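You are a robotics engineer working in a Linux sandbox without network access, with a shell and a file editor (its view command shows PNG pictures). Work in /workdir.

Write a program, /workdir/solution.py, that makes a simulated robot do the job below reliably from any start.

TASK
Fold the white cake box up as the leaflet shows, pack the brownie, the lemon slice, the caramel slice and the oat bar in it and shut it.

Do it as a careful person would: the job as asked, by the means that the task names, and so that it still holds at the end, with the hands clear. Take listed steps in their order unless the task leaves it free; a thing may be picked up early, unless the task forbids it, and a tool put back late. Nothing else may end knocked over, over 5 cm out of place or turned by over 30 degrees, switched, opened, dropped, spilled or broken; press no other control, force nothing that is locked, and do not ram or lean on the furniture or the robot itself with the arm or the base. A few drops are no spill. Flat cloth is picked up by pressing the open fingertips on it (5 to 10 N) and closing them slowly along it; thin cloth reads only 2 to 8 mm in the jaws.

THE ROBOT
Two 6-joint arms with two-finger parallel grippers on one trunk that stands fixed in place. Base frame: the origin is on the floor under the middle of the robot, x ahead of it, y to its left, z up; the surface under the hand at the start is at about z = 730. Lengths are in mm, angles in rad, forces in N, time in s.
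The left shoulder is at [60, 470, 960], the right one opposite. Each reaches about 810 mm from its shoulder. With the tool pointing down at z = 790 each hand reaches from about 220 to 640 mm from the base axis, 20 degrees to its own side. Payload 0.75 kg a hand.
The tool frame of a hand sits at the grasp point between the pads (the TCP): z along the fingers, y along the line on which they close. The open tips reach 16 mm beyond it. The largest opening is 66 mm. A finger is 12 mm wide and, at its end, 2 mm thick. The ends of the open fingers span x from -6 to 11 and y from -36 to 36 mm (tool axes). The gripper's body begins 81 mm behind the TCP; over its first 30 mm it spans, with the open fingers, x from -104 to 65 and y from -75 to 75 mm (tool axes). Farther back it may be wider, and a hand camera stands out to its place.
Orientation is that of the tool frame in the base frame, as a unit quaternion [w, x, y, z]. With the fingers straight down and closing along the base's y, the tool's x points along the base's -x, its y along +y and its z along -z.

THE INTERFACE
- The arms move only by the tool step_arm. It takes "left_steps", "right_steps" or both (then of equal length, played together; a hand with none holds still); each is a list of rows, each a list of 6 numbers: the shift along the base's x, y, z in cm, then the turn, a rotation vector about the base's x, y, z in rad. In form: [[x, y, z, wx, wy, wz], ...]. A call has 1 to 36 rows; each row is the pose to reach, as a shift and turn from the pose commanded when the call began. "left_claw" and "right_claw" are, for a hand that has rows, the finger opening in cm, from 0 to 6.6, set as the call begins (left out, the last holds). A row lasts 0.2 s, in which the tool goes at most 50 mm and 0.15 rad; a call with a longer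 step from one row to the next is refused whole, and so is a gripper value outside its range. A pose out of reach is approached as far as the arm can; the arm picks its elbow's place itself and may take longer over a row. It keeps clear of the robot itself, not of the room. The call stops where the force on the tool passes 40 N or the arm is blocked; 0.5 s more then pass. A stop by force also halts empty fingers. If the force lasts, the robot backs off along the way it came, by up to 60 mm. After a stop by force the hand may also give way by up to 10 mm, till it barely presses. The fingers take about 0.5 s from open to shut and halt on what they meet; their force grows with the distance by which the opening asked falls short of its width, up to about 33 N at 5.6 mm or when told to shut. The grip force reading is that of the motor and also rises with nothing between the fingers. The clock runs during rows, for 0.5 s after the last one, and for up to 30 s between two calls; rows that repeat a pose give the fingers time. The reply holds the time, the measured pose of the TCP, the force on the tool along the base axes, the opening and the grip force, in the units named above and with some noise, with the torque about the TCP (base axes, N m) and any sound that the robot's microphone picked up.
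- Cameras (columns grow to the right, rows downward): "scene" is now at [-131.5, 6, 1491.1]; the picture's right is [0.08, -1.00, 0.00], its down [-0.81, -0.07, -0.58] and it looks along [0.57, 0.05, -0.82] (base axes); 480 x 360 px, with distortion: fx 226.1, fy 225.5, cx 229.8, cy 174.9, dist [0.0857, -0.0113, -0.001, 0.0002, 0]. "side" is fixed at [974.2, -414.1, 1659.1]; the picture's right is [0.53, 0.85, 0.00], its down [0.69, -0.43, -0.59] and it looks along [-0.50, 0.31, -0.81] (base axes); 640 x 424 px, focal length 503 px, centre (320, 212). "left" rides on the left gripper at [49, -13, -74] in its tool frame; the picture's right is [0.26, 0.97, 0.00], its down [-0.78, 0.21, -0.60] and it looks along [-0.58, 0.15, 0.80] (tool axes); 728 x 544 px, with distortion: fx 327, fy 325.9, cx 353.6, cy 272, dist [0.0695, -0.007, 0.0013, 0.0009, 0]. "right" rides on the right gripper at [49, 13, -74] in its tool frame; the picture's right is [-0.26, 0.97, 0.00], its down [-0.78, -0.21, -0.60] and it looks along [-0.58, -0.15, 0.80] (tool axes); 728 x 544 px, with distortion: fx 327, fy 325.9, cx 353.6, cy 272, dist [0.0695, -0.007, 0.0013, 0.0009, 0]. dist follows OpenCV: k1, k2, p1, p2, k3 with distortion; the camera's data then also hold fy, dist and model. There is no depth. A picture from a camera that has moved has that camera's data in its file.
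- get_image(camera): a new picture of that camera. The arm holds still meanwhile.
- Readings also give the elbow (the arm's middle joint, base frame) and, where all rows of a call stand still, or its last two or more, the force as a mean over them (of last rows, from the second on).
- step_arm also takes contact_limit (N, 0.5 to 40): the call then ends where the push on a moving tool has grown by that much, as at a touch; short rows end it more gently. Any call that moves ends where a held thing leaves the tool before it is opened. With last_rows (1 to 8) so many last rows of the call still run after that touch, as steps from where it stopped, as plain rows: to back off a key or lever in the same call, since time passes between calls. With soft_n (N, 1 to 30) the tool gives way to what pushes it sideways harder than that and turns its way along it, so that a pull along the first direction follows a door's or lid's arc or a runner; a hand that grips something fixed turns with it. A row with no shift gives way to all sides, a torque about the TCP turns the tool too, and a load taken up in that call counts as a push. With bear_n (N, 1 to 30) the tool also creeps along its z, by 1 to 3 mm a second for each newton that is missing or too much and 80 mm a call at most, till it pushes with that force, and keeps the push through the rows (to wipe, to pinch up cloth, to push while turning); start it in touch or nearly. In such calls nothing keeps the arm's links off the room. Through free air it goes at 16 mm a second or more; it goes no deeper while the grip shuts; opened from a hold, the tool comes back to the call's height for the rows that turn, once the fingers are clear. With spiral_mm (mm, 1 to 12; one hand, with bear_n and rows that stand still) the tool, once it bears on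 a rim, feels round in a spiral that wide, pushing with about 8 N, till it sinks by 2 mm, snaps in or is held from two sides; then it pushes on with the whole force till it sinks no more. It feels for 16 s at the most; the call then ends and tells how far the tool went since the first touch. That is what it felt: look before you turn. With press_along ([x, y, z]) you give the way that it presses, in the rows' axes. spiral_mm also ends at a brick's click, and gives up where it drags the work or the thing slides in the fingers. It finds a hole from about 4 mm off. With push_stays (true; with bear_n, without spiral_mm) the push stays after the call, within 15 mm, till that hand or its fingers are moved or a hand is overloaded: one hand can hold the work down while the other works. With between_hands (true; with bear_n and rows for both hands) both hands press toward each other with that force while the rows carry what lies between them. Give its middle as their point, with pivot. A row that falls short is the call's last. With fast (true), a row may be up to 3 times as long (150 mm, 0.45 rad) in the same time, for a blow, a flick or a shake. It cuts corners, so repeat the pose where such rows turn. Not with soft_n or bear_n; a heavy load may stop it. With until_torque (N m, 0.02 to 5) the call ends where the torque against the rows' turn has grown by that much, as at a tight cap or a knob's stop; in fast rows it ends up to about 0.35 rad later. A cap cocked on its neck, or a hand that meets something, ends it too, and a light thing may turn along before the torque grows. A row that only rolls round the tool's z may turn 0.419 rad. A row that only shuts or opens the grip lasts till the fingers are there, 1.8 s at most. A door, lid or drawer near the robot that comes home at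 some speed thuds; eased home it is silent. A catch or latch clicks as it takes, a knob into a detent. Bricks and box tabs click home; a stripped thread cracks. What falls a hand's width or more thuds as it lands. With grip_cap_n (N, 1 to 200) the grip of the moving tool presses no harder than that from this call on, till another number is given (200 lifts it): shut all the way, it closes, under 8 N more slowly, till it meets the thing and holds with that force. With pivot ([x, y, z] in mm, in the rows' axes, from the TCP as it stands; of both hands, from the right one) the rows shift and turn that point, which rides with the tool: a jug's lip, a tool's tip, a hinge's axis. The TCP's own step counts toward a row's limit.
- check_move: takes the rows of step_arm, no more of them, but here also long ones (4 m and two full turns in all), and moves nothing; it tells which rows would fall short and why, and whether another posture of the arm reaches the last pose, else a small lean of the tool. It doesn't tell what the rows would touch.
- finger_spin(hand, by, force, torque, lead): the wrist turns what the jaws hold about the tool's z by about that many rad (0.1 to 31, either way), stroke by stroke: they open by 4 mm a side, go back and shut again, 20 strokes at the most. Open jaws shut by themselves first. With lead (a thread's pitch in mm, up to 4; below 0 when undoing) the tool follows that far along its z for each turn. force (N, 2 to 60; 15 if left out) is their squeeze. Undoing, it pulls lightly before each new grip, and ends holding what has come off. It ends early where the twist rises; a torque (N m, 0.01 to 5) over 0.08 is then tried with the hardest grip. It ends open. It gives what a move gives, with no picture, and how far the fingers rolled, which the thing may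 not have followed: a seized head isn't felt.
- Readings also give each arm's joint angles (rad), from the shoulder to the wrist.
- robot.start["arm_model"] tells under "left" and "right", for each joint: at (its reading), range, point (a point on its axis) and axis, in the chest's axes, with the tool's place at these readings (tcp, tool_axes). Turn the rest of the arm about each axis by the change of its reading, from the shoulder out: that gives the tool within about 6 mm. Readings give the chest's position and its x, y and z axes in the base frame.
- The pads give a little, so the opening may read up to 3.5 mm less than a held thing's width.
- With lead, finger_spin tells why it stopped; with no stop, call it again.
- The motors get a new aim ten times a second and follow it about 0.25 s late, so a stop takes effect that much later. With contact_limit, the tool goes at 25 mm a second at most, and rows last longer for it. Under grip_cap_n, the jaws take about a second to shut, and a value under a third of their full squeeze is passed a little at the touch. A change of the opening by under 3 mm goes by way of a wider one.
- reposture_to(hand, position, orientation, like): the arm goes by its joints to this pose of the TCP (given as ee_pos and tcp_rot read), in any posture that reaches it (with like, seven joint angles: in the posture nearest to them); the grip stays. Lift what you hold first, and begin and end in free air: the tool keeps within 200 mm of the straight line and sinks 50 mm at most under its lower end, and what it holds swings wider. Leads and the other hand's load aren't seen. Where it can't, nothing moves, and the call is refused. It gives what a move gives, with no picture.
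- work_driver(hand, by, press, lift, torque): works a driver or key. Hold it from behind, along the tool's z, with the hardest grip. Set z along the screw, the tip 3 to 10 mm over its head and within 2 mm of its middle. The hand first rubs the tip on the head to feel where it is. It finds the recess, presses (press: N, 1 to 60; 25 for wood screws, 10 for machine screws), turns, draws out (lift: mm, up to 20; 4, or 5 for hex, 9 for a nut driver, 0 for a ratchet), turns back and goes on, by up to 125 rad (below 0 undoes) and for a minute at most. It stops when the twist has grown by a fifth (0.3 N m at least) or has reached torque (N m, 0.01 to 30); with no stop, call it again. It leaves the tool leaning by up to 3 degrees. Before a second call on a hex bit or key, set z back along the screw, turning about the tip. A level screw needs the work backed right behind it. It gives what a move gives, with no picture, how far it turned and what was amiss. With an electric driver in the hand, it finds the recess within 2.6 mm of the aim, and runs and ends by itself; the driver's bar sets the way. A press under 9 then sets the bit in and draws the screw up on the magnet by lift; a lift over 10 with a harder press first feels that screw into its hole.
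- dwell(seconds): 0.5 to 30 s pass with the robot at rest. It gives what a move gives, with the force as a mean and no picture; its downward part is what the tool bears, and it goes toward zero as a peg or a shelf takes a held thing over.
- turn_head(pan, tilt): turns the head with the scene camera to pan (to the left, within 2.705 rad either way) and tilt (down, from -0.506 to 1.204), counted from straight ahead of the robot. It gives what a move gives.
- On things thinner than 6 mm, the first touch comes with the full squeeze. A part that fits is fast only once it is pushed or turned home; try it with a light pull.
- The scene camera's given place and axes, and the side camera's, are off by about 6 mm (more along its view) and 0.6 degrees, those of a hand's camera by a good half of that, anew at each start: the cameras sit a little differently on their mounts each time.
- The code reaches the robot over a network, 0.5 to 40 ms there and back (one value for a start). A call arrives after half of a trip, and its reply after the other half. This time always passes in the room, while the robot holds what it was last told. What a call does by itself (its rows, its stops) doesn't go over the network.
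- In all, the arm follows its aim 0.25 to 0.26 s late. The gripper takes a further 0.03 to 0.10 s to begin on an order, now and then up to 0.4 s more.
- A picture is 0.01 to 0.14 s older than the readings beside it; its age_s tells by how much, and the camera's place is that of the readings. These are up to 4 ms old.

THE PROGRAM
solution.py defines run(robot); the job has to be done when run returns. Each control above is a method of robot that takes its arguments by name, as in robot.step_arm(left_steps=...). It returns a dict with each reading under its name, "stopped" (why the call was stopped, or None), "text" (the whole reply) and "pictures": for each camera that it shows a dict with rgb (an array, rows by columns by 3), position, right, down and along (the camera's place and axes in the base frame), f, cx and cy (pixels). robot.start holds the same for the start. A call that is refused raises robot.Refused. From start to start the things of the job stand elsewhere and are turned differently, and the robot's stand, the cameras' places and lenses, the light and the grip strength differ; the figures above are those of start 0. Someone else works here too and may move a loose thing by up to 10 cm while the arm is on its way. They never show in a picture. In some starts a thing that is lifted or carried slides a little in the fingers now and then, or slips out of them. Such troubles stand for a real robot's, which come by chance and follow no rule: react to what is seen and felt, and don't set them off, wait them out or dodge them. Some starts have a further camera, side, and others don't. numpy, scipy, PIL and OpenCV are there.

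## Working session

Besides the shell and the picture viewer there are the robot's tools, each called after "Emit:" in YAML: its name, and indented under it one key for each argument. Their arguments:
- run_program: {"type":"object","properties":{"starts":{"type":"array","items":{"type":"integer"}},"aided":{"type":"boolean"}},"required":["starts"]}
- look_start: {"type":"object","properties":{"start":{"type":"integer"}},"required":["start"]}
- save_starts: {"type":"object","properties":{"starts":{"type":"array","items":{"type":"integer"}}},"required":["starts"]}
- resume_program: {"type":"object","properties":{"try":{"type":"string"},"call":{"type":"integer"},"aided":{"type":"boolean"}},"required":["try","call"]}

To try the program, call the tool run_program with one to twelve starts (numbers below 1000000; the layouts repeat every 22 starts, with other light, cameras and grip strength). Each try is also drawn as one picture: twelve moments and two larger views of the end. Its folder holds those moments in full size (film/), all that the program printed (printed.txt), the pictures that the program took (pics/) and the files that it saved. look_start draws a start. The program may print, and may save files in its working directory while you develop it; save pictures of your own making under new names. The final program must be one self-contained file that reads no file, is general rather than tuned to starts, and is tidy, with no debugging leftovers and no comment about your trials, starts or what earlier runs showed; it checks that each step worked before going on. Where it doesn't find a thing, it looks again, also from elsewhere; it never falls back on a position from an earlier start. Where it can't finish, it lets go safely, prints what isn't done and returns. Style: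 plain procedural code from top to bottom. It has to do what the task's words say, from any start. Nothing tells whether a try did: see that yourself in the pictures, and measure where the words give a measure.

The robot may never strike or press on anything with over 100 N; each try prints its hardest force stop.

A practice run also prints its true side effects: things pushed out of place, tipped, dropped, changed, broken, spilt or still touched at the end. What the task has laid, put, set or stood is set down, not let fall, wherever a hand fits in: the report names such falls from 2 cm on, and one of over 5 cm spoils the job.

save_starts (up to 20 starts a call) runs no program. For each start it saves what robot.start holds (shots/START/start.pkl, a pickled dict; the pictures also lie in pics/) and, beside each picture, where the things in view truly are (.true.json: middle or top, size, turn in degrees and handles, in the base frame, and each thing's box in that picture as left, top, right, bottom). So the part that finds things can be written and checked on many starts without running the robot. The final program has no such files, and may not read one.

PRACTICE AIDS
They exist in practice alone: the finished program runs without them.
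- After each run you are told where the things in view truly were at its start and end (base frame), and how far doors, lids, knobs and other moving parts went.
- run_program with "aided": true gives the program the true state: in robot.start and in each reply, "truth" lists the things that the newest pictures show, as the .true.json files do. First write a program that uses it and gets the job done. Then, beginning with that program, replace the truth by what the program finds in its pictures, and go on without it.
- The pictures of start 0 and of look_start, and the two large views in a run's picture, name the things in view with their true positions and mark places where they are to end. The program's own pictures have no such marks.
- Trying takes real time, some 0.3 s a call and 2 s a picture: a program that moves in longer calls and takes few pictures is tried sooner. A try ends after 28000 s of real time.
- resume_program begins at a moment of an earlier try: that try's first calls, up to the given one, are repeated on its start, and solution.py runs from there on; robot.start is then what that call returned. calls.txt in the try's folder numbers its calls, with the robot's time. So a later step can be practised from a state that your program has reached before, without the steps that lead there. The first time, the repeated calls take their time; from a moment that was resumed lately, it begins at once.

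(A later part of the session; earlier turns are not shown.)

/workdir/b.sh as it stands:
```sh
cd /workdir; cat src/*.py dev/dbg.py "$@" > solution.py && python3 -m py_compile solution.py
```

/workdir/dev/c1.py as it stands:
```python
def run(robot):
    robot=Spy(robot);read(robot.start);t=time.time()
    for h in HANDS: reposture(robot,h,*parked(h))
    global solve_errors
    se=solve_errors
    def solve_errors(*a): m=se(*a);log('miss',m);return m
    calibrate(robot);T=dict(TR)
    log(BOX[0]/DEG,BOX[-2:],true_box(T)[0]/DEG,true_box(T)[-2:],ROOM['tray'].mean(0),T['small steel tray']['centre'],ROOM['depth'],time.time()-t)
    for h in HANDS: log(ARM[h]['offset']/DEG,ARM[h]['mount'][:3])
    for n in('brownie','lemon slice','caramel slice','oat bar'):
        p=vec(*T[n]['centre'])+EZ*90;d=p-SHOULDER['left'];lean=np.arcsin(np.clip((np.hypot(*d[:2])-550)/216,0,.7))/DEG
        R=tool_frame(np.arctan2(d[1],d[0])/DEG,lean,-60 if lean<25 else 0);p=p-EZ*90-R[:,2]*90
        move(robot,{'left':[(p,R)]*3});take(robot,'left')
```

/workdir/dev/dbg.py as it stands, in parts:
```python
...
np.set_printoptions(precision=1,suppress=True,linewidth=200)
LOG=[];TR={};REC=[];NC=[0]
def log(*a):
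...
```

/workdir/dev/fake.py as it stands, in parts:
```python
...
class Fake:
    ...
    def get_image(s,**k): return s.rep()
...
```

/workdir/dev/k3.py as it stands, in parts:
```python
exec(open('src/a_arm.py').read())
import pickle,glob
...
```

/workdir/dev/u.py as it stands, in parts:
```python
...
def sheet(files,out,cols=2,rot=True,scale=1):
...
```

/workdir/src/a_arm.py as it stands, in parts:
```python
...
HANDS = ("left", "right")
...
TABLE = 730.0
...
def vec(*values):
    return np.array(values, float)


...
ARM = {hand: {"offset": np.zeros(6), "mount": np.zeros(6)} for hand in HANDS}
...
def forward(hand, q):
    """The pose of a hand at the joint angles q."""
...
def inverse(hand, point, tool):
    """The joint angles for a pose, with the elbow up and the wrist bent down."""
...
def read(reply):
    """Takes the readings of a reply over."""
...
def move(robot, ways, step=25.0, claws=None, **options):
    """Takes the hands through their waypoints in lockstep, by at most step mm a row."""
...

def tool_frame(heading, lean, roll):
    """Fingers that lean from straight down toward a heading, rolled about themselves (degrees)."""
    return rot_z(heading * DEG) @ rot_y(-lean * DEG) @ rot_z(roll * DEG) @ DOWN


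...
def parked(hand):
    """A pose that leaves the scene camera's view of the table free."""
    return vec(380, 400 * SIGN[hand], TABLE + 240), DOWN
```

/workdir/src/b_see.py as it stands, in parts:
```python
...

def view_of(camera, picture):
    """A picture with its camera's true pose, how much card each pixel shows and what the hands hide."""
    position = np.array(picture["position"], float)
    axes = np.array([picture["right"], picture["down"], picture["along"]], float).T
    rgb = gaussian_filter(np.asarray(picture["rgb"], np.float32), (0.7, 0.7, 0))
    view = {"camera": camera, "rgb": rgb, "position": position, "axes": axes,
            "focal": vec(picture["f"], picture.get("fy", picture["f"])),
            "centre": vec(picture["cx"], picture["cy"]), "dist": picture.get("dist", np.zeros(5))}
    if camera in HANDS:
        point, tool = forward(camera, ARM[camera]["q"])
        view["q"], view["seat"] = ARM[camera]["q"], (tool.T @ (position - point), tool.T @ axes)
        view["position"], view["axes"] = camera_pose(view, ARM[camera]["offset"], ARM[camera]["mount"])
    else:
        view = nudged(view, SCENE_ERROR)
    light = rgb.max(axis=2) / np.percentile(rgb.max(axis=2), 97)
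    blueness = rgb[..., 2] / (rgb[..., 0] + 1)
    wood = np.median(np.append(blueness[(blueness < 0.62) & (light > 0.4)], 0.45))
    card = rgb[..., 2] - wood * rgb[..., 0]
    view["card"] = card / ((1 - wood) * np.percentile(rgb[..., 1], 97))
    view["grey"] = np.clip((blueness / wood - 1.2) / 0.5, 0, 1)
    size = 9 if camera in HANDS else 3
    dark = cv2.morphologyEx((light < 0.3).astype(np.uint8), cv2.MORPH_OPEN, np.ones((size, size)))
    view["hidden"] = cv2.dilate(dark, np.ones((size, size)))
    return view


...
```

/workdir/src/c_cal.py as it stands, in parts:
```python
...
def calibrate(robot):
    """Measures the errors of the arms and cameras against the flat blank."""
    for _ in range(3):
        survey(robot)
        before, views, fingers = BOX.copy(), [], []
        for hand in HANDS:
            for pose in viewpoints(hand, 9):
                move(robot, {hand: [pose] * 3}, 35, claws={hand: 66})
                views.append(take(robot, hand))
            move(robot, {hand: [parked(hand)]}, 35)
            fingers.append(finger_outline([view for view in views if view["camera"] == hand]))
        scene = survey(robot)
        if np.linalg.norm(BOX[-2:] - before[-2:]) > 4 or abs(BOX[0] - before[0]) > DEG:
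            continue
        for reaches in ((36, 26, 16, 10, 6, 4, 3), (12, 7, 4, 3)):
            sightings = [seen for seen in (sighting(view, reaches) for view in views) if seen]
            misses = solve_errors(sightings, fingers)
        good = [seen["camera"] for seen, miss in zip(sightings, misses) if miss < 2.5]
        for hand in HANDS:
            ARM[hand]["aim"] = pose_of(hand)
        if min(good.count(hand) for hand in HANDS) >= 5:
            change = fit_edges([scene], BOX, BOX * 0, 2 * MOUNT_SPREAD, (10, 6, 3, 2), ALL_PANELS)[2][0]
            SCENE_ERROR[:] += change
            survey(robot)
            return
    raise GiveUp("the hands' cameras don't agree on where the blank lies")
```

Emit:
run_program:
  starts: [112,113,120,127,128,110]
  aided: true

```text
start 112: the program crashed; ended at 4 s after 4 calls; force stops 0; side effects: none; picture: runs/058_start112/film.png
truly, at the start (base frame, mm): white cake box middle [279.0, -75.0, 731.0], turned 172.0 degrees; brownie middle [284.0, 217.0, 746.0], turned -106.0 degrees; white cake box inside top [279.0, -76.0, 733.0], turned 172.0 degrees; lemon slice middle [354.0, 201.0, 744.0], turned -111.0 degrees; caramel slice middle [423.0, 180.0, 745.0], turned -113.0 degrees; oat bar middle [489.0, 151.0, 745.0], turned -107.0 degrees; white cake box front wall middle [294.0, 37.0, 731.0], turned to -0.0 degrees (shut 90.0, open 0.0); white cake box left side middle [405.0, -91.0, 731.0], turned to 0.0 degrees (shut 90.0, open 0.0); small steel tray middle [387.0, 187.0, 735.0], turned -109.0 degrees; white cake box left front ear middle [420.0, 20.0, 731.0], turned to -0.0 degrees (shut 90.0, open 0.0); white cake box wall top middle [297.0, 65.0, 731.0], turned to -0.0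 degrees (shut 90.0, open 0.0); white cake box inner wall middle [301.0, 93.0, 731.0], turned to -0.0 degrees (shut 90.0, open 0.0); chimney biscuit middle [418.0, 428.0, 766.0], turned -90.0 degrees; white cake box back wall middle [264.0, -186.0, 731.0], turned to -0.0 degrees (shut 90.0, open 0.0); white cake box left back ear middle [390.0, -202.0, 731.0], turned to 0.0 degrees (shut 90.0, open 0.0); forked tree biscuit middle [466.0, 428.0, 776.0], turned -90.0 degrees
truly, at the end (base frame, mm): white cake box middle [279.0, -75.0, 731.0], turned 172.0 degrees; brownie middle [284.0, 217.0, 746.0], turned -106.0 degrees; white cake box inside top [279.0, -76.0, 733.0], turned 172.0 degrees; lemon slice middle [354.0, 201.0, 744.0], turned -111.0 degrees; caramel slice middle [423.0, 180.0, 745.0], turned -113.0 degrees; oat bar middle [489.0, 151.0, 745.0], turned -107.0 degrees; chimney biscuit middle [418.0, 428.0, 766.0], turned -90.0 degrees; forked tree biscuit middle [466.0, 428.0, 776.0], turned -90.0 degrees; forked tree biscuit middle [514.0, 428.0, 776.0], turned -90.0 degrees; fence biscuit middle [418.0, 513.0, 760.0], turned -90.0 degrees; snowman biscuit middle [466.0, 513.0, 775.0], turned -90.0 degrees; white cake box left lid wing middle [365.0, -311.0, 731.0], turned to 0.0 degrees (shut 90.0, open 0.0); pointed tree biscuit middle [514.0, 513.0, 781.0], turned -90.0 degrees; small biscuit holder middle [490.0, 513.0, 739.0], turned -90.0 degrees; white cake box lid flap middle [237.0, -394.0, 731.0], turned to 0.0 degrees (shut 90.0, open 0.0); gingerbread man middle [466.0, 598.0, 774.0], turned -90.0 degrees
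truly, parts that move: white cake box front wall turns from 90 (shut) to 0 (open) degrees: -0 at the start, -0 to -0 on the way, -0 at the end; white cake box left side turns from 90 (shut) to 0 (open) degrees: 0 at the start, 0 to 0 on the way, 0 at the end; white cake box left front ear turns from 90 (shut) to 0 (open) degrees: -0 at the start, -0 to -0 on the way, -0 at the end; white cake box wall top turns from 90 (shut) to 0 (open) degrees: -0 at the start, -0 to -0 on the way, -0 at the end; white cake box inner wall turns from 90 (shut) to 0 (open) degrees: -0 at the start, -0 to -0 on the way, -0 at the end; white cake box back wall turns from 90 (shut) to 0 (open) degrees: -0 at the start, -0 to -0 on the way, -0 at the end; white cake box left back ear turns from 90 (shut) to 0 (open) degrees: 0 at the start, 0 to 0 on the way, 0 at the end; white cake box left lid wing turns from 90 (shut) to 0 (open) degrees: 0 at the start, 0 to 0 on the way, 0 at the end
Traceback (most recent call last):
  File "solution.py", line 756, in run
    calibrate(robot);T=dict(TR)
    ~~~~~~~~~^^^^^^^
  File "solution.py", line 694, in calibrate
    survey(robot)
    ~~~~~~^^^^^^^
  File "solution.py", line 681, in survey
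    view = take(robot, "scene")
  File "solution.py", line 271, in take
    reply = robot.get_image(camera=camera)
  File "solution.py", line 747, in f
    read(r);REC.append(dict(state(),n=NC[0],cam=k['camera'],truth=dict(TR),pic={a:b for a,b in r['pictures'][k['camera']].items() if a!='rgb'}));pickle.dump(REC,open('rec.pkl','wb'))
    ~~~~^^^
  File "solution.py", line 116, in read
    w, x, y, z = reply[hand + "_tcp_rot"]
                 ~~~~~^^^^^^^^^^^^^^^^^^^
KeyError: 'left_tcp_rot'

start 113: the program crashed; ended at 4 s after 4 calls; force stops 0; side effects: none; picture: runs/058_start113/film.png
truly, at the start (base frame, mm): white cake box middle [353.0, -83.0, 731.0], turned 158.0 degrees; brownie middle [730.0, 280.0, 746.0], turned 89.0 degrees; white cake box inside top [353.0, -84.0, 733.0], turned 158.0 degrees; lemon slice middle [657.0, 278.0, 744.0], turned 84.0 degrees; caramel slice middle [585.0, 281.0, 745.0], turned 82.0 degrees; oat bar middle [514.0, 293.0, 745.0], turned 88.0 degrees; chimney biscuit middle [468.0, 478.0, 766.0], turned -90.0 degrees; white cake box front wall middle [394.0, 22.0, 731.0], turned to -0.0 degrees (shut 90.0, open 0.0); white cake box wall top middle [405.0, 49.0, 731.0], turned to -0.0 degrees (shut 90.0, open 0.0); white cake box right side middle [235.0, -36.0, 731.0], turned to 0.0 degrees (shut 90.0, open 0.0); white cake box right front ear middle [276.0, 68.0, 731.0], turned to -0.0 degrees (shut 90.0, open 0.0); white cake box inner wall middle [415.0, 75.0, 731.0], turned to -0.0 degrees (shut 90.0, open 0.0); forked tree biscuit middle [516.0, 478.0, 776.0], turned -90.0 degrees; white cake box left side middle [471.0, -130.0, 731.0], turned to 0.0 degrees (shut 90.0, open 0.0); white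 cake box back wall middle [312.0, -187.0, 731.0], turned to -0.0 degrees (shut 90.0, open 0.0); white cake box left front ear middle [513.0, -25.0, 731.0], turned to -0.0 degrees (shut 90.0, open 0.0)
truly, at the end (base frame, mm): white cake box middle [353.0, -83.0, 731.0], turned 158.0 degrees; brownie middle [730.0, 280.0, 746.0], turned 89.0 degrees; white cake box inside top [353.0, -84.0, 733.0], turned 158.0 degrees; lemon slice middle [657.0, 278.0, 744.0], turned 84.0 degrees; caramel slice middle [585.0, 281.0, 745.0], turned 82.0 degrees; oat bar middle [514.0, 293.0, 745.0], turned 88.0 degrees; chimney biscuit middle [468.0, 478.0, 766.0], turned -90.0 degrees; white cake box left lid wing middle [380.0, -333.0, 731.0], turned to 0.0 degrees (shut 90.0, open 0.0); forked tree biscuit middle [516.0, 478.0, 776.0], turned -90.0 degrees; forked tree biscuit middle [564.0, 478.0, 776.0], turned -90.0 degrees; fence biscuit middle [468.0, 563.0, 760.0], turned -90.0 degrees; white cake box lid flap middle [235.0, -382.0, 731.0], turned to 0.0 degrees (shut 90.0, open 0.0); white cake box lid middle [273.0, -287.0, 731.0], turned to -0.0 degrees (shut 90.0, open 0.0); snowman biscuit middle [516.0, 563.0, 775.0], turned -90.0 degrees; white cake box left back ear middle [430.0, -233.0, 731.0], turned to 0.0 degrees (shut 90.0, open 0.0); pointed tree biscuit middle [564.0, 563.0, 781.0], turned -90.0 degrees
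truly, parts that move: white cake box front wall turns from 90 (shut) to 0 (open) degrees: -0 at the start, -0 to -0 on the way, -0 at the end; white cake box wall top turns from 90 (shut) to 0 (open) degrees: -0 at the start, -0 to -0 on the way, -0 at the end; white cake box right side turns from 90 (shut) to 0 (open) degrees: 0 at the start, 0 to 0 on the way, 0 at the end; white cake box right front ear turns from 90 (shut) to 0 (open) degrees: -0 at the start, -0 to -0 on the way, -0 at the end; white cake box inner wall turns from 90 (shut) to 0 (open) degrees: -0 at the start, -0 to -0 on the way, -0 at the end; white cake box left side turns from 90 (shut) to 0 (open) degrees: 0 at the start, 0 to 0 on the way, 0 at the end; white cake box back wall turns from 90 (shut) to 0 (open) degrees: -0 at the start, -0 to -0 on the way, -0 at the end; white cake box left front ear turns from 90 (shut) to 0 (open) degrees: -0 at the start, -0 to -0 on the way, -0 at the end
Traceback (most recent call last):
  File "solution.py", line 756, in run
    calibrate(robot);T=dict(TR)
    ~~~~~~~~~^^^^^^^
  File "solution.py", line 694, in calibrate
    survey(robot)
    ~~~~~~^^^^^^^
  File "solution.py", line 681, in survey
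    view = take(robot, "scene")
  File "solution.py", line 271, in take
    reply = robot.get_image(camera=camera)
  File "solution.py", line 747, in f
    read(r);REC.append(dict(state(),n=NC[0],cam=k['camera'],truth=dict(TR),pic={a:b for a,b in r['pictures'][k['camera']].items() if a!='rgb'}));pickle.dump(REC,open('rec.pkl','wb'))
    ~~~~^^^
  File "solution.py", line 116, in read
    w, x, y, z = reply[hand + "_tcp_rot"]
                 ~~~~~^^^^^^^^^^^^^^^^^^^
KeyError: 'left_tcp_rot'

start 120: the program crashed; ended at 4 s after 4 calls; force stops 0; side effects: none; picture: runs/058_start120/film.png
truly, at the start (base frame, mm): white cake box middle [402.0, -186.0, 731.0], turned -163.0 degrees; brownie middle [299.0, 357.0, 746.0], turned -163.0 degrees; white cake box inside top [403.0, -188.0, 733.0], turned -163.0 degrees; lemon slice middle [323.0, 289.0, 744.0], turned -168.0 degrees; caramel slice middle [342.0, 219.0, 745.0], turned -170.0 degrees; oat bar middle [353.0, 148.0, 745.0], turned -164.0 degrees; white cake box front wall middle [369.0, -79.0, 731.0], turned to -0.0 degrees (shut 90.0, open 0.0); white cake box wall top middle [360.0, -51.0, 731.0], turned to -0.0 degrees (shut 90.0, open 0.0); white cake box right front ear middle [247.0, -116.0, 731.0], turned to -0.0 degrees (shut 90.0, open 0.0); white cake box inner wall middle [352.0, -24.0, 731.0], turned to -0.0 degrees (shut 90.0, open 0.0); white cake box right side middle [281.0, -224.0, 731.0], turned to 0.0 degrees (shut 90.0, open 0.0); chimney biscuit middle [468.0, 428.0, 766.0], turned -90.0 degrees; white cake box left front ear middle [490.0, -41.0, 731.0], turned to -0.0 degrees (shut 90.0, open 0.0); forked tree biscuit middle [516.0, 428.0, 776.0], turned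 -90.0 degrees; white cake box left side middle [524.0, -148.0, 731.0], turned to 0.0 degrees (shut 90.0, open 0.0); white cake box back wall middle [436.0, -293.0, 731.0], turned to -0.0 degrees (shut 90.0, open 0.0)
truly, at the end (base frame, mm): white cake box middle [402.0, -186.0, 731.0], turned -163.0 degrees; brownie middle [299.0, 357.0, 746.0], turned -163.0 degrees; white cake box inside top [403.0, -188.0, 733.0], turned -163.0 degrees; lemon slice middle [323.0, 289.0, 744.0], turned -168.0 degrees; caramel slice middle [342.0, 219.0, 745.0], turned -170.0 degrees; oat bar middle [353.0, 148.0, 745.0], turned -164.0 degrees; chimney biscuit middle [468.0, 428.0, 766.0], turned -90.0 degrees; forked tree biscuit middle [516.0, 428.0, 776.0], turned -90.0 degrees; white cake box right lid wing middle [357.0, -433.0, 731.0], turned to 0.0 degrees (shut 90.0, open 0.0); fence biscuit middle [468.0, 513.0, 760.0], turned -90.0 degrees; white cake box lid middle [467.0, -395.0, 731.0], turned to 0.0 degrees (shut 90.0, open 0.0); white cake box right back ear middle [314.0, -330.0, 731.0], turned to 0.0 degrees (shut 90.0, open 0.0); snowman biscuit middle [516.0, 513.0, 775.0], turned -90.0 degrees; white cake box back wall middle [436.0, -293.0, 731.0], turned to -0.0 degrees (shut 90.0, open 0.0); forked tree biscuit middle [564.0, 428.0, 776.0], turned -90.0 degrees; white cake box lid flap middle [498.0, -493.0, 731.0], turned to 0.0 degrees (shut 90.0, open 0.0)
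truly, parts that move: white cake box front wall turns from 90 (shut) to 0 (open) degrees: -0 at the start, -0 to -0 on the way, -0 at the end; white cake box wall top turns from 90 (shut) to 0 (open) degrees: -0 at the start, -0 to -0 on the way, -0 at the end; white cake box right front ear turns from 90 (shut) to 0 (open) degrees: -0 at the start, -0 to -0 on the way, -0 at the end; white cake box inner wall turns from 90 (shut) to 0 (open) degrees: -0 at the start, -0 to -0 on the way, -0 at the end; white cake box right side turns from 90 (shut) to 0 (open) degrees: 0 at the start, 0 to 0 on the way, 0 at the end; white cake box left front ear turns from 90 (shut) to 0 (open) degrees: -0 at the start, -0 to -0 on the way, -0 at the end; white cake box left side turns from 90 (shut) to 0 (open) degrees: 0 at the start, 0 to 0 on the way, 0 at the end; white cake box back wall turns from 90 (shut) to 0 (open) degrees: -0 at the start, -0 to -0 on the way, -0 at the end
Traceback (most recent call last):
  File "solution.py", line 756, in run
    calibrate(robot);T=dict(TR)
    ~~~~~~~~~^^^^^^^
  File "solution.py", line 694, in calibrate
    survey(robot)
    ~~~~~~^^^^^^^
  File "solution.py", line 681, in survey
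    view = take(robot, "scene")
  File "solution.py", line 271, in take
    reply = robot.get_image(camera=camera)
  File "solution.py", line 747, in f
    read(r);REC.append(dict(state(),n=NC[0],cam=k['camera'],truth=dict(TR),pic={a:b for a,b in r['pictures'][k['camera']].items() if a!='rgb'}));pickle.dump(REC,open('rec.pkl','wb'))
    ~~~~^^^
  File "solution.py", line 116, in read
    w, x, y, z = reply[hand + "_tcp_rot"]
                 ~~~~~^^^^^^^^^^^^^^^^^^^
KeyError: 'left_tcp_rot'

start 127: the program crashed; ended at 4 s after 4 calls; force stops 0; side effects: none; picture: runs/058_start127/film.png
truly, at the start (base frame, mm): white cake box middle [491.0, -210.0, 731.0], turned -171.0 degrees; brownie middle [571.0, 222.0, 746.0], turned 120.0 degrees; white cake box inside top [492.0, -212.0, 733.0], turned -171.0 degrees; lemon slice middle [510.0, 183.0, 744.0], turned 115.0 degrees; caramel slice middle [447.0, 148.0, 745.0], turned 113.0 degrees; oat bar middle [380.0, 122.0, 745.0], turned 119.0 degrees; white cake box right front ear middle [348.0, -119.0, 731.0], turned to -0.0 degrees (shut 90.0, open 0.0); white cake box right side middle [366.0, -230.0, 731.0], turned to 0.0 degrees (shut 90.0, open 0.0); white cake box front wall middle [474.0, -99.0, 731.0], turned to -0.0 degrees (shut 90.0, open 0.0); small steel tray middle [477.0, 169.0, 735.0], turned 117.0 degrees; white cake box wall top middle [469.0, -71.0, 731.0], turned to -0.0 degrees (shut 90.0, open 0.0); white cake box inner wall middle [464.0, -42.0, 731.0], turned to -0.0 degrees (shut 90.0, open 0.0); white cake box right back ear middle [384.0, -340.0, 731.0], turned to 0.0 degrees (shut 90.0, open 0.0); white cake box back wall middle [509.0, -321.0, 731.0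], turned to -0.0 degrees (shut 90.0, open 0.0); white cake box left front ear middle [599.0, -79.0, 731.0], turned to -0.0 degrees (shut 90.0, open 0.0); white cake box left side middle [617.0, -190.0, 731.0], turned to 0.0 degrees (shut 90.0, open 0.0)
truly, at the end (base frame, mm): white cake box middle [491.0, -210.0, 731.0], turned -171.0 degrees; brownie middle [571.0, 222.0, 746.0], turned 120.0 degrees; white cake box inside top [492.0, -212.0, 733.0], turned -171.0 degrees; lemon slice middle [510.0, 183.0, 744.0], turned 115.0 degrees; caramel slice middle [447.0, 148.0, 745.0], turned 113.0 degrees; oat bar middle [380.0, 122.0, 745.0], turned 119.0 degrees; chimney biscuit middle [518.0, 378.0, 766.0], turned -90.0 degrees; white cake box right lid wing middle [412.0, -448.0, 731.0], turned to 0.0 degrees (shut 90.0, open 0.0); white cake box right back ear middle [384.0, -340.0, 731.0], turned to 0.0 degrees (shut 90.0, open 0.0); fence biscuit middle [518.0, 463.0, 760.0], turned -90.0 degrees; forked tree biscuit middle [566.0, 378.0, 776.0], turned -90.0 degrees; snowman biscuit middle [566.0, 463.0, 775.0], turned -90.0 degrees; white cake box lid middle [527.0, -426.0, 731.0], turned to 0.0 degrees (shut 90.0, open 0.0); white cake box back wall middle [509.0, -321.0, 731.0], turned to -0.0 degrees (shut 90.0, open 0.0); fence biscuit middle [518.0, 548.0, 760.0], turned -90.0 degrees; white cake box right side middle [366.0, -230.0, 731.0], turned to 0.0 degrees (shut 90.0, open 0.0)
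truly, parts that move: white cake box right front ear turns from 90 (shut) to 0 (open) degrees: -0 at the start, -0 to -0 on the way, -0 at the end; white cake box right side turns from 90 (shut) to 0 (open) degrees: 0 at the start, 0 to 0 on the way, 0 at the end; white cake box front wall turns from 90 (shut) to 0 (open) degrees: -0 at the start, -0 to -0 on the way, -0 at the end; white cake box wall top turns from 90 (shut) to 0 (open) degrees: -0 at the start, -0 to -0 on the way, -0 at the end; white cake box inner wall turns from 90 (shut) to 0 (open) degrees: -0 at the start, -0 to -0 on the way, -0 at the end; white cake box right back ear turns from 90 (shut) to 0 (open) degrees: 0 at the start, 0 to 0 on the way, 0 at the end; white cake box back wall turns from 90 (shut) to 0 (open) degrees: -0 at the start, -0 to -0 on the way, -0 at the end; white cake box left front ear turns from 90 (shut) to 0 (open) degrees: -0 at the start, -0 to -0 on the way, -0 at the end
Traceback (most recent call last):
  File "solution.py", line 756, in run
    calibrate(robot);T=dict(TR)
    ~~~~~~~~~^^^^^^^
  File "solution.py", line 694, in calibrate
    survey(robot)
    ~~~~~~^^^^^^^
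  File "solution.py", line 681, in survey
    view = take(robot, "scene")
  File "solution.py", line 271, in take
    reply = robot.get_image(camera=camera)
  File "solution.py", line 747, in f
    read(r);REC.append(dict(state(),n=NC[0],cam=k['camera'],truth=dict(TR),pic={a:b for a,b in r['pictures'][k['camera']].items() if a!='rgb'}));pickle.dump(REC,open('rec.pkl','wb'))
    ~~~~^^^
  File "solution.py", line 116, in read
    w, x, y, z = reply[hand + "_tcp_rot"]
                 ~~~~~^^^^^^^^^^^^^^^^^^^
KeyError: 'left_tcp_rot'

start 128: the program crashed; ended at 4 s after 4 calls; force stops 0; side effects: none; picture: runs/058_start128/film.png
truly, at the start (base frame, mm): white cake box middle [422.0, -206.0, 731.0], turned -174.0 degrees; brownie middle [382.0, 136.0, 746.0], turned -92.0 degrees; white cake box inside top [422.0, -207.0, 733.0], turned -174.0 degrees; lemon slice middle [454.0, 137.0, 744.0], turned -97.0 degrees; caramel slice middle [526.0, 133.0, 745.0], turned -99.0 degrees; oat bar middle [597.0, 120.0, 745.0], turned -93.0 degrees; white cake box front wall middle [410.0, -94.0, 731.0], turned to -0.0 degrees (shut 90.0, open 0.0); white cake box wall top middle [406.0, -65.0, 731.0], turned to -0.0 degrees (shut 90.0, open 0.0); white cake box right side middle [295.0, -220.0, 731.0], turned to 0.0 degrees (shut 90.0, open 0.0); white cake box right front ear middle [283.0, -108.0, 731.0], turned to -0.0 degrees (shut 90.0, open 0.0); white cake box inner wall middle [403.0, -37.0, 731.0], turned to -0.0 degrees (shut 90.0, open 0.0); white cake box back wall middle [434.0, -317.0, 731.0], turned to -0.0 degrees (shut 90.0, open 0.0); white cake box left side middle [548.0, -192.0, 731.0], turned to 0.0 degrees (shut 90.0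, open 0.0); white cake box left front ear middle [536.0, -80.0, 731.0], turned to -0.0 degrees (shut 90.0, open 0.0); white cake box right back ear middle [308.0, -331.0, 731.0], turned to 0.0 degrees (shut 90.0, open 0.0); white cake box left back ear middle [560.0, -303.0, 731.0], turned to 0.0 degrees (shut 90.0, open 0.0)
truly, at the end (base frame, mm): white cake box middle [422.0, -206.0, 731.0], turned -174.0 degrees; brownie middle [382.0, 136.0, 746.0], turned -92.0 degrees; white cake box inside top [422.0, -207.0, 733.0], turned -174.0 degrees; lemon slice middle [454.0, 137.0, 744.0], turned -97.0 degrees; caramel slice middle [526.0, 133.0, 745.0], turned -99.0 degrees; oat bar middle [597.0, 120.0, 745.0], turned -93.0 degrees; white cake box lid middle [446.0, -424.0, 731.0], turned to 0.0 degrees (shut 90.0, open 0.0); white cake box right lid wing middle [330.0, -440.0, 731.0], turned to 0.0 degrees (shut 90.0, open 0.0); white cake box back wall middle [434.0, -317.0, 731.0], turned to -0.0 degrees (shut 90.0, open 0.0); white cake box right back ear middle [308.0, -331.0, 731.0], turned to 0.0 degrees (shut 90.0, open 0.0); chimney biscuit middle [568.0, 378.0, 766.0], turned -90.0 degrees; white cake box lid flap middle [457.0, -526.0, 731.0], turned to 0.0 degrees (shut 90.0, open 0.0); fence biscuit middle [568.0, 463.0, 760.0], turned -90.0 degrees; white cake box left lid wing middle [562.0, -414.0, 731.0], turned to 0.0 degrees (shut 90.0, open 0.0); forked tree biscuit middle [616.0, 378.0, 776.0], turned -90.0 degrees; snowman biscuit middle [616.0, 463.0, 775.0], turned -90.0 degrees
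truly, parts that move: white cake box front wall turns from 90 (shut) to 0 (open) degrees: -0 at the start, -0 to -0 on the way, -0 at the end; white cake box wall top turns from 90 (shut) to 0 (open) degrees: -0 at the start, -0 to -0 on the way, -0 at the end; white cake box right side turns from 90 (shut) to 0 (open) degrees: 0 at the start, 0 to 0 on the way, 0 at the end; white cake box right front ear turns from 90 (shut) to 0 (open) degrees: -0 at the start, -0 to -0 on the way, -0 at the end; white cake box inner wall turns from 90 (shut) to 0 (open) degrees: -0 at the start, -0 to -0 on the way, -0 at the end; white cake box back wall turns from 90 (shut) to 0 (open) degrees: -0 at the start, -0 to -0 on the way, -0 at the end; white cake box left side turns from 90 (shut) to 0 (open) degrees: 0 at the start, 0 to 0 on the way, 0 at the end; white cake box left front ear turns from 90 (shut) to 0 (open) degrees: -0 at the start, -0 to -0 on the way, -0 at the end
Traceback (most recent call last):
  File "solution.py", line 756, in run
    calibrate(robot);T=dict(TR)
    ~~~~~~~~~^^^^^^^
  File "solution.py", line 694, in calibrate
    survey(robot)
    ~~~~~~^^^^^^^
  File "solution.py", line 681, in survey
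    view = take(robot, "scene")
  File "solution.py", line 271, in take
    reply = robot.get_image(camera=camera)
  File "solution.py", line 747, in f
    read(r);REC.append(dict(state(),n=NC[0],cam=k['camera'],truth=dict(TR),pic={a:b for a,b in r['pictures'][k['camera']].items() if a!='rgb'}));pickle.dump(REC,open('rec.pkl','wb'))
    ~~~~^^^
  File "solution.py", line 116, in read
    w, x, y, z = reply[hand + "_tcp_rot"]
                 ~~~~~^^^^^^^^^^^^^^^^^^^
KeyError: 'left_tcp_rot'

start 110: the program crashed; ended at 4 s after 4 calls; force stops 0; side effects: none; picture: runs/058_start110/film.png
truly, at the start (base frame, mm): white cake box middle [459.0, -157.0, 731.0], turned 156.0 degrees; brownie middle [427.0, 280.0, 746.0], turned -99.0 degrees; white cake box inside top [458.0, -159.0, 733.0], turned 156.0 degrees; lemon slice middle [499.0, 271.0, 744.0], turned -104.0 degrees; caramel slice middle [569.0, 258.0, 745.0], turned -106.0 degrees; oat bar middle [638.0, 237.0, 745.0], turned -100.0 degrees; white cake box right side middle [343.0, -105.0, 731.0], turned to 0.0 degrees (shut 90.0, open 0.0); white cake box right front ear middle [389.0, -3.0, 731.0], turned to -0.0 degrees (shut 90.0, open 0.0); small steel tray middle [533.0, 261.0, 735.0], turned -102.0 degrees; white cake box right back ear middle [297.0, -207.0, 731.0], turned to 0.0 degrees (shut 90.0, open 0.0); chimney biscuit middle [518.0, 428.0, 766.0], turned -90.0 degrees; forked tree biscuit middle [566.0, 428.0, 776.0], turned -90.0 degrees; white cake box front wall middle [505.0, -55.0, 731.0], turned to -0.0 degrees (shut 90.0, open 0.0); white cake box back wall middle [413.0, -260.0, 731.0], turned to -0.0 degrees (shut 90.0, open 0.0); forked tree biscuit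 middle [614.0, 428.0, 776.0], turned -90.0 degrees; white cake box wall top middle [517.0, -28.0, 731.0], turned to -0.0 degrees (shut 90.0, open 0.0)
truly, at the end (base frame, mm): white cake box middle [459.0, -157.0, 731.0], turned 156.0 degrees; brownie middle [427.0, 280.0, 746.0], turned -99.0 degrees; white cake box inside top [458.0, -159.0, 733.0], turned 156.0 degrees; lemon slice middle [499.0, 271.0, 744.0], turned -104.0 degrees; caramel slice middle [569.0, 258.0, 745.0], turned -106.0 degrees; oat bar middle [638.0, 237.0, 745.0], turned -100.0 degrees; chimney biscuit middle [518.0, 428.0, 766.0], turned -90.0 degrees; white cake box lid middle [369.0, -357.0, 731.0], turned to 0.0 degrees (shut 90.0, open 0.0); white cake box lid flap middle [327.0, -451.0, 731.0], turned to 0.0 degrees (shut 90.0, open 0.0); white cake box left lid wing middle [474.0, -408.0, 731.0], turned to 0.0 degrees (shut 90.0, open 0.0); forked tree biscuit middle [566.0, 428.0, 776.0], turned -90.0 degrees; fence biscuit middle [518.0, 513.0, 760.0], turned -90.0 degrees; white cake box back wall middle [413.0, -260.0, 731.0], turned to -0.0 degrees (shut 90.0, open 0.0); white cake box right lid wing middle [261.0, -313.0, 731.0], turned to 0.0 degrees (shut 90.0, open 0.0); snowman biscuit middle [566.0, 513.0, 775.0], turned -90.0 degrees; white cake box left back ear middle [529.0, -311.0, 731.0], turned to 0.0 degrees (shut 90.0, open 0.0)
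truly, parts that move: white cake box right side turns from 90 (shut) to 0 (open) degrees: 0 at the start, 0 to 0 on the way, 0 at the end; white cake box right front ear turns from 90 (shut) to 0 (open) degrees: -0 at the start, -0 to -0 on the way, -0 at the end; white cake box right back ear turns from 90 (shut) to 0 (open) degrees: 0 at the start, 0 to 0 on the way, 0 at the end; white cake box front wall turns from 90 (shut) to 0 (open) degrees: -0 at the start, -0 to -0 on the way, -0 at the end; white cake box back wall turns from 90 (shut) to 0 (open) degrees: -0 at the start, -0 to -0 on the way, -0 at the end; white cake box wall top turns from 90 (shut) to 0 (open) degrees: -0 at the start, -0 to -0 on the way, -0 at the end; white cake box lid turns from 90 (shut) to 0 (open) degrees: 0 at the start, 0 to 0 on the way, 0 at the end; white cake box lid flap turns from 90 (shut) to 0 (open) degrees: 0 at the start, 0 to 0 on the way, 0 at the end
Traceback (most recent call last):
  File "solution.py", line 756, in run
    calibrate(robot);T=dict(TR)
    ~~~~~~~~~^^^^^^^
  File "solution.py", line 694, in calibrate
    survey(robot)
    ~~~~~~^^^^^^^
  File "solution.py", line 681, in survey
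    view = take(robot, "scene")
  File "solution.py", line 271, in take
    reply = robot.get_image(camera=camera)
  File "solution.py", line 747, in f
    read(r);REC.append(dict(state(),n=NC[0],cam=k['camera'],truth=dict(TR),pic={a:b for a,b in r['pictures'][k['camera']].items() if a!='rgb'}));pickle.dump(REC,open('rec.pkl','wb'))
    ~~~~^^^
  File "solution.py", line 116, in read
    w, x, y, z = reply[hand + "_tcp_rot"]
                 ~~~~~^^^^^^^^^^^^^^^^^^^
KeyError: 'left_tcp_rot'
```

```bash
cd /workdir; for d in runs/058*; do echo $d; cat $d/log.txt; done
```

```text
runs/058_start110
runs/058_start112
runs/058_start113
runs/058_start120
runs/058_start127
runs/058_start128cat: runs/058_start110/log.txt: No such file or directory
cat: runs/058_start112/log.txt: No such file or directory
cat: runs/058_start113/log.txt: No such file or directory
cat: runs/058_start120/log.txt: No such file or directory
cat: runs/058_start127/log.txt: No such file or directory
cat: runs/058_start128/log.txt: No such file or directory
```

```bash
cd /workdir && rm -rf runs/058*/film runs/058*/pics; python3 - <<'EOF'
s=open('src/b_see.py').read()
s=s.replace('''def view_of(camera, picture):''','''def stated_pose(picture):
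    axes = np.transpose([picture["right"], picture["down"], picture["along"]])
    return np.array(picture["position"], float), Rotation.from_matrix(axes).as_matrix()


def seat_cameras(start):
    """Notes where each hand's camera is said to sit on its tool."""
    for hand in HANDS:
        position, axes = stated_pose(start["pictures"][hand])
        point, tool = forward(hand, ARM[hand]["q"])
        ARM[hand]["seat"] = tool.T @ (position - point), tool.T @ axes


def view_of(camera, picture):''')
s=s.replace('''    position = np.array(picture["position"], float)
    axes = np.array([picture["right"], picture["down"], picture["along"]], float).T
''','''    position, axes = stated_pose(picture)
''')
s=s.replace('''        point, tool = forward(camera, ARM[camera]["q"])
        view["q"], view["seat"] = ARM[camera]["q"], (tool.T @ (position - point), tool.T @ axes)
''','''        view["seat"] = ARM[camera]["seat"]
        tool = axes @ view["seat"][1].T
        view["q"] = inverse(camera, position - tool @ view["seat"][0], tool)
''')
s=s.replace('''    reply = robot.get_image(camera=camera)
    read(reply)
    return view_of(camera, reply["pictures"][camera])''','''    return view_of(camera, robot.get_image(camera=camera)["pictures"][camera])''')
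open('src/b_see.py','w').write(s)
EOF
sed -i 's/read(r);REC/REC/' dev/dbg.py; sed -i 's/read(robot.start);t=/read(robot.start);seat_cameras(robot.start);t=/' dev/c1.py
python3 - <<'EOF'
s=open('/workdir/dev/dbg.py').read()
s=s.replace("LOG=[];TR={}","LOG=[];TR={};ALLT={}").replace("                REC.append","                ALLT.update(TR)\n                REC.append")
open('/workdir/dev/dbg.py','w').write(s)
s=open('/workdir/dev/c1.py').read()
s=s.replace("T=dict(TR)","T=dict(ALLT)").replace("T['small steel tray']['centre']","T.get('small steel tray',{}).get('centre')")
open('/workdir/dev/c1.py','w').write(s)
EOF
./b.sh dev/c1.py
```

```text
(no output)
```

Emit:
run_program:
  starts: [113]
  aided: true

```text
start 113: the program crashed; ended at 34 s after 17 calls; force stops 0; side effects: none; picture: runs/059_start113/film.png
truly, at the start (base frame, mm): white cake box middle [353.0, -83.0, 731.0], turned 158.0 degrees; brownie middle [730.0, 280.0, 746.0], turned 89.0 degrees; white cake box inside top [353.0, -84.0, 733.0], turned 158.0 degrees; lemon slice middle [657.0, 278.0, 744.0], turned 84.0 degrees; caramel slice middle [585.0, 281.0, 745.0], turned 82.0 degrees; oat bar middle [514.0, 293.0, 745.0], turned 88.0 degrees; chimney biscuit middle [468.0, 478.0, 766.0], turned -90.0 degrees; white cake box front wall middle [394.0, 22.0, 731.0], turned to -0.0 degrees (shut 90.0, open 0.0); white cake box wall top middle [405.0, 49.0, 731.0], turned to -0.0 degrees (shut 90.0, open 0.0); white cake box right side middle [235.0, -36.0, 731.0], turned to 0.0 degrees (shut 90.0, open 0.0); white cake box right front ear middle [276.0, 68.0, 731.0], turned to -0.0 degrees (shut 90.0, open 0.0); white cake box inner wall middle [415.0, 75.0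, 731.0], turned to -0.0 degrees (shut 90.0, open 0.0); forked tree biscuit middle [516.0, 478.0, 776.0], turned -90.0 degrees; white cake box left side middle [471.0, -130.0, 731.0], turned to 0.0 degrees (shut 90.0, open 0.0); white cake box back wall middle [312.0, -187.0, 731.0], turned to -0.0 degrees (shut 90.0, open 0.0); white cake box left front ear middle [513.0, -25.0, 731.0], turned to -0.0 degrees (shut 90.0, open 0.0)
truly, at the end (base frame, mm): white cake box middle [353.0, -83.0, 731.0], turned 158.0 degrees; brownie middle [730.0, 280.0, 746.0], turned 89.0 degrees; white cake box inside top [353.0, -84.0, 733.0], turned 158.0 degrees; lemon slice middle [657.0, 278.0, 744.0], turned 84.0 degrees; caramel slice middle [585.0, 281.0, 745.0], turned 82.0 degrees; oat bar middle [514.0, 293.0, 745.0], turned 88.0 degrees; white cake box front wall middle [394.0, 22.0, 731.0], turned to -0.0 degrees (shut 90.0, open 0.0); white cake box wall top middle [405.0, 49.0, 731.0], turned to -0.0 degrees (shut 90.0, open 0.0); white cake box inner wall middle [415.0, 75.0, 731.0], turned to -0.0 degrees (shut 90.0, open 0.0); white cake box right front ear middle [276.0, 68.0, 731.0], turned to -0.0 degrees (shut 90.0, open 0.0); white cake box right side middle [235.0, -36.0, 731.0], turned to 0.0 degrees (shut 90.0, open 0.0); white cake box left front ear middle [513.0, -25.0, 731.0], turned to -0.0 degrees (shut 90.0, open 0.0); white cake box left side middle [471.0, -130.0, 731.0], turned to 0.0 degrees (shut 90.0, open 0.0); white cake box back wall middle [312.0, -187.0, 731.0], turned to -0.0 degrees (shut 90.0, open 0.0); white cake box left lid wing middle [380.0, -333.0, 731.0], turned to 0.0 degrees (shut 90.0, open 0.0); white cake box right back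 ear middle [194.0, -140.0, 731.0], turned to 0.0 degrees (shut 90.0, open 0.0)
truly, parts that move: white cake box front wall turns from 90 (shut) to 0 (open) degrees: -0 at the start, -0 to -0 on the way, -0 at the end; white cake box wall top turns from 90 (shut) to 0 (open) degrees: -0 at the start, -0 to -0 on the way, -0 at the end; white cake box right side turns from 90 (shut) to 0 (open) degrees: 0 at the start, 0 to 0 on the way, 0 at the end; white cake box right front ear turns from 90 (shut) to 0 (open) degrees: -0 at the start, -0 to -0 on the way, -0 at the end; white cake box inner wall turns from 90 (shut) to 0 (open) degrees: -0 at the start, -0 to -0 on the way, -0 at the end; white cake box left side turns from 90 (shut) to 0 (open) degrees: 0 at the start, 0 to 0 on the way, 0 at the end; white cake box back wall turns from 90 (shut) to 0 (open) degrees: -0 at the start, -0 to -0 on the way, -0 at the end; white cake box left front ear turns from 90 (shut) to 0 (open) degrees: -0 at the start, -0 to -0 on the way, -0 at the end
Traceback (most recent call last):
  File "solution.py", line 768, in run
    calibrate(robot);T=dict(ALLT)
    ~~~~~~~~~^^^^^^^
  File "solution.py", line 709, in calibrate
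    move(robot, {hand: [pose] * 3}, 35, claws={hand: 66})
    ~~~~^^^^^^^^^^^^^^^^^^^^^^^^^^^^^^^^^^^^^^^^^^^^^^^^^
  File "solution.py", line 220, in move
    play(robot, paths, claws, **options)
    ~~~~^^^^^^^^^^^^^^^^^^^^^^^^^^^^^^^^
  File "solution.py", line 199, in play
    raise Stopped(reply["stopped"] or "out of reach")
<run_path>.Stopped: out of reach
```

```bash
cd /workdir; for d in runs/059*; do echo $d; cat $d/log.txt; ls $d/pics | grep png | tr '\n' ' '; done
```

```text
runs/059_start113
17: left hand out of reach, approached as far as the arm can: row 12 (row 12: joint 6 at its end (1 is at the shoulder); short by 5.0 mm and 0.087 rad)
000_left.png 000_right.png 000_scene.png 000_side.png 004_scene.png 007_left.png 009_left.png 012_left.png 014_left.png 017_left.png 019_left.png 
```

```bash
cd /workdir && python3 - <<'EOF'
s=open('src/a_arm.py').read()
s=s.replace('''def tool_frame(''','''def raised(pose, height):
    """The pose, lifted if need be to this height over the table."""
    return vec(*pose[0][:2], max(pose[0][2], TABLE + height)), pose[1]


def travel(robot, goals, height=0, claws=None):
    """Takes the hands through free air to their poses: up to the height, across as the joints turn, and down."""
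    ways = {}
    for hand, goal in goals.items():
        start, end = raised(ARM[hand]["aim"], height), raised(goal, height)
        joints = np.linspace(inverse(hand, *start), inverse(hand, *end), 6)[1:-1]
        heights = np.linspace(start[0][2], end[0][2], 6)[1:-1] - TABLE
        ways[hand] = [start] + [raised(forward(hand, q), z) for q, z in zip(joints, heights)] + [end, goal, goal]
    move(robot, ways, 35, claws)


def tool_frame(''')
open('src/a_arm.py','w').write(s)
s=open('src/c_cal.py').read()
s=s.replace("move(robot, {hand: [pose] * 3}, 35, claws={hand: 66})","travel(robot, {hand: pose}, claws={hand: 66})").replace("move(robot, {hand: [parked(hand)]}, 35)","travel(robot, {hand: parked(hand)})")
open('src/c_cal.py','w').write(s)
EOF
sed -i "s/move(robot,{'left':\[(p,R)\]\*3})/travel(robot,{'left':(p,R)},100)/" dev/c1.py; ./b.sh dev/c1.py
```

```text
(no output)
```

Emit:
run_program:
  starts: [113]
  aided: true

```text
start 113: the program ran to its end; ended at 140 s after 54 calls; force stops 0; side effects: none; picture: runs/060_start113/film.png
truly, at the start (base frame, mm): white cake box middle [353.0, -83.0, 731.0], turned 158.0 degrees; brownie middle [730.0, 280.0, 746.0], turned 89.0 degrees; white cake box inside top [353.0, -84.0, 733.0], turned 158.0 degrees; lemon slice middle [657.0, 278.0, 744.0], turned 84.0 degrees; caramel slice middle [585.0, 281.0, 745.0], turned 82.0 degrees; oat bar middle [514.0, 293.0, 745.0], turned 88.0 degrees; chimney biscuit middle [468.0, 478.0, 766.0], turned -90.0 degrees; white cake box front wall middle [394.0, 22.0, 731.0], turned to -0.0 degrees (shut 90.0, open 0.0); white cake box wall top middle [405.0, 49.0, 731.0], turned to -0.0 degrees (shut 90.0, open 0.0); white cake box right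 side middle [235.0, -36.0, 731.0], turned to 0.0 degrees (shut 90.0, open 0.0); white cake box right front ear middle [276.0, 68.0, 731.0], turned to -0.0 degrees (shut 90.0, open 0.0); white cake box inner wall middle [415.0, 75.0, 731.0], turned to -0.0 degrees (shut 90.0, open 0.0); forked tree biscuit middle [516.0, 478.0, 776.0], turned -90.0 degrees; white cake box left side middle [471.0, -130.0, 731.0], turned to 0.0 degrees (shut 90.0, open 0.0); white cake box back wall middle [312.0, -187.0, 731.0], turned to -0.0 degrees (shut 90.0, open 0.0); white cake box left front ear middle [513.0, -25.0, 731.0], turned to -0.0 degrees (shut 90.0, open 0.0)
truly, at the end (base frame, mm): white cake box middle [353.0, -83.0, 731.0], turned 158.0 degrees; brownie middle [730.0, 280.0, 746.0], turned 89.0 degrees; white cake box inside top [353.0, -84.0, 733.0], turned 158.0 degrees; lemon slice middle [639.0, 302.0, 744.0], turned 81.0 degrees; caramel slice middle [585.0, 281.0, 745.0], turned 82.0 degrees; oat bar middle [514.0, 293.0, 745.0], turned 88.0 degrees; small steel tray middle [622.0, 283.0, 735.0], turned 86.0 degrees; forked tree biscuit middle [516.0, 478.0, 776.0], turned -90.0 degrees; chimney biscuit middle [468.0, 478.0, 766.0], turned -90.0 degrees; forked tree biscuit middle [564.0, 478.0, 776.0], turned -90.0 degrees; white cake box left lid wing middle [380.0, -333.0, 731.0], turned to 0.0 degrees (shut 90.0, open 0.0); white cake box inner wall middle [415.0, 75.0, 731.0], turned to -0.0 degrees (shut 90.0, open 0.0); snowman biscuit middle [516.0, 563.0, 775.0], turned -90.0 degrees; pointed tree biscuit middle [564.0, 563.0, 781.0], turned -90.0 degrees; fence biscuit middle [468.0, 563.0, 760.0], turned -90.0 degrees; white cake box wall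 top middle [405.0, 49.0, 731.0], turned to -0.0 degrees (shut 90.0, open 0.0)
truly, parts that move: white cake box front wall turns from 90 (shut) to 0 (open) degrees: -0 at the start, -0 to -0 on the way, -0 at the end; white cake box wall top turns from 90 (shut) to 0 (open) degrees: -0 at the start, -0 to -0 on the way, -0 at the end; white cake box right side turns from 90 (shut) to 0 (open) degrees: 0 at the start, 0 to 0 on the way, 0 at the end; white cake box right front ear turns from 90 (shut) to 0 (open) degrees: -0 at the start, -0 to -0 on the way, -0 at the end; white cake box inner wall turns from 90 (shut) to 0 (open) degrees: -0 at the start, -0 to -0 on the way, -0 at the end; white cake box left side turns from 90 (shut) to 0 (open) degrees: 0 at the start, 0 to 0 on the way, 0 at the end; white cake box back wall turns from 90 (shut) to 0 (open) degrees: -0 at the start, -0 to -0 on the way, -0 at the end; white cake box left front ear turns from 90 (shut) to 0 (open) degrees: -0 at the start, -0 to -0 on the way, -0 at the end
```

```bash
cd /workdir; for d in runs/060*; do echo $d; cat $d/log.txt; done
```

```text
runs/060_start113
44: miss [0.2 0.7 0.4 0.3 0.4 0.6 0.6 0.8 0.6 0.5 0.9 0.8 0.6 1.1 0.8 0.6]
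44: miss [0.2 0.7 0.4 0.3 0.4 0.6 0.5 0.7 0.7 0.4 0.8 0.8 0.6 1.1 0.8 0.6]
46: -22.08606008116317 [355.1 -84.6] -22.000000000000057 [353. -83.] [636. 284.] [622.0, 283.0, 735.0] 628.0 101.66151165962219
46: [-0.6 -0.2  0.2  0.3 -2.  -0.2] [-1.4  2.4 -0.5]
46: [-1.5 -0.1  0.1  2.1  0.5 -1.6] [-4.6 -0.5 -3.8]
```

```bash
cd /workdir && python3 -c "
import sys;sys.path.insert(0,'dev')
from u import *
f=sorted(glob.glob('runs/060_start113/pics/*.png'))[-5:]
sheet(f+['shots/7/pics/000_left.png'],'pics/a.png',3,scale=.75)"
```

```text
(no output)
```

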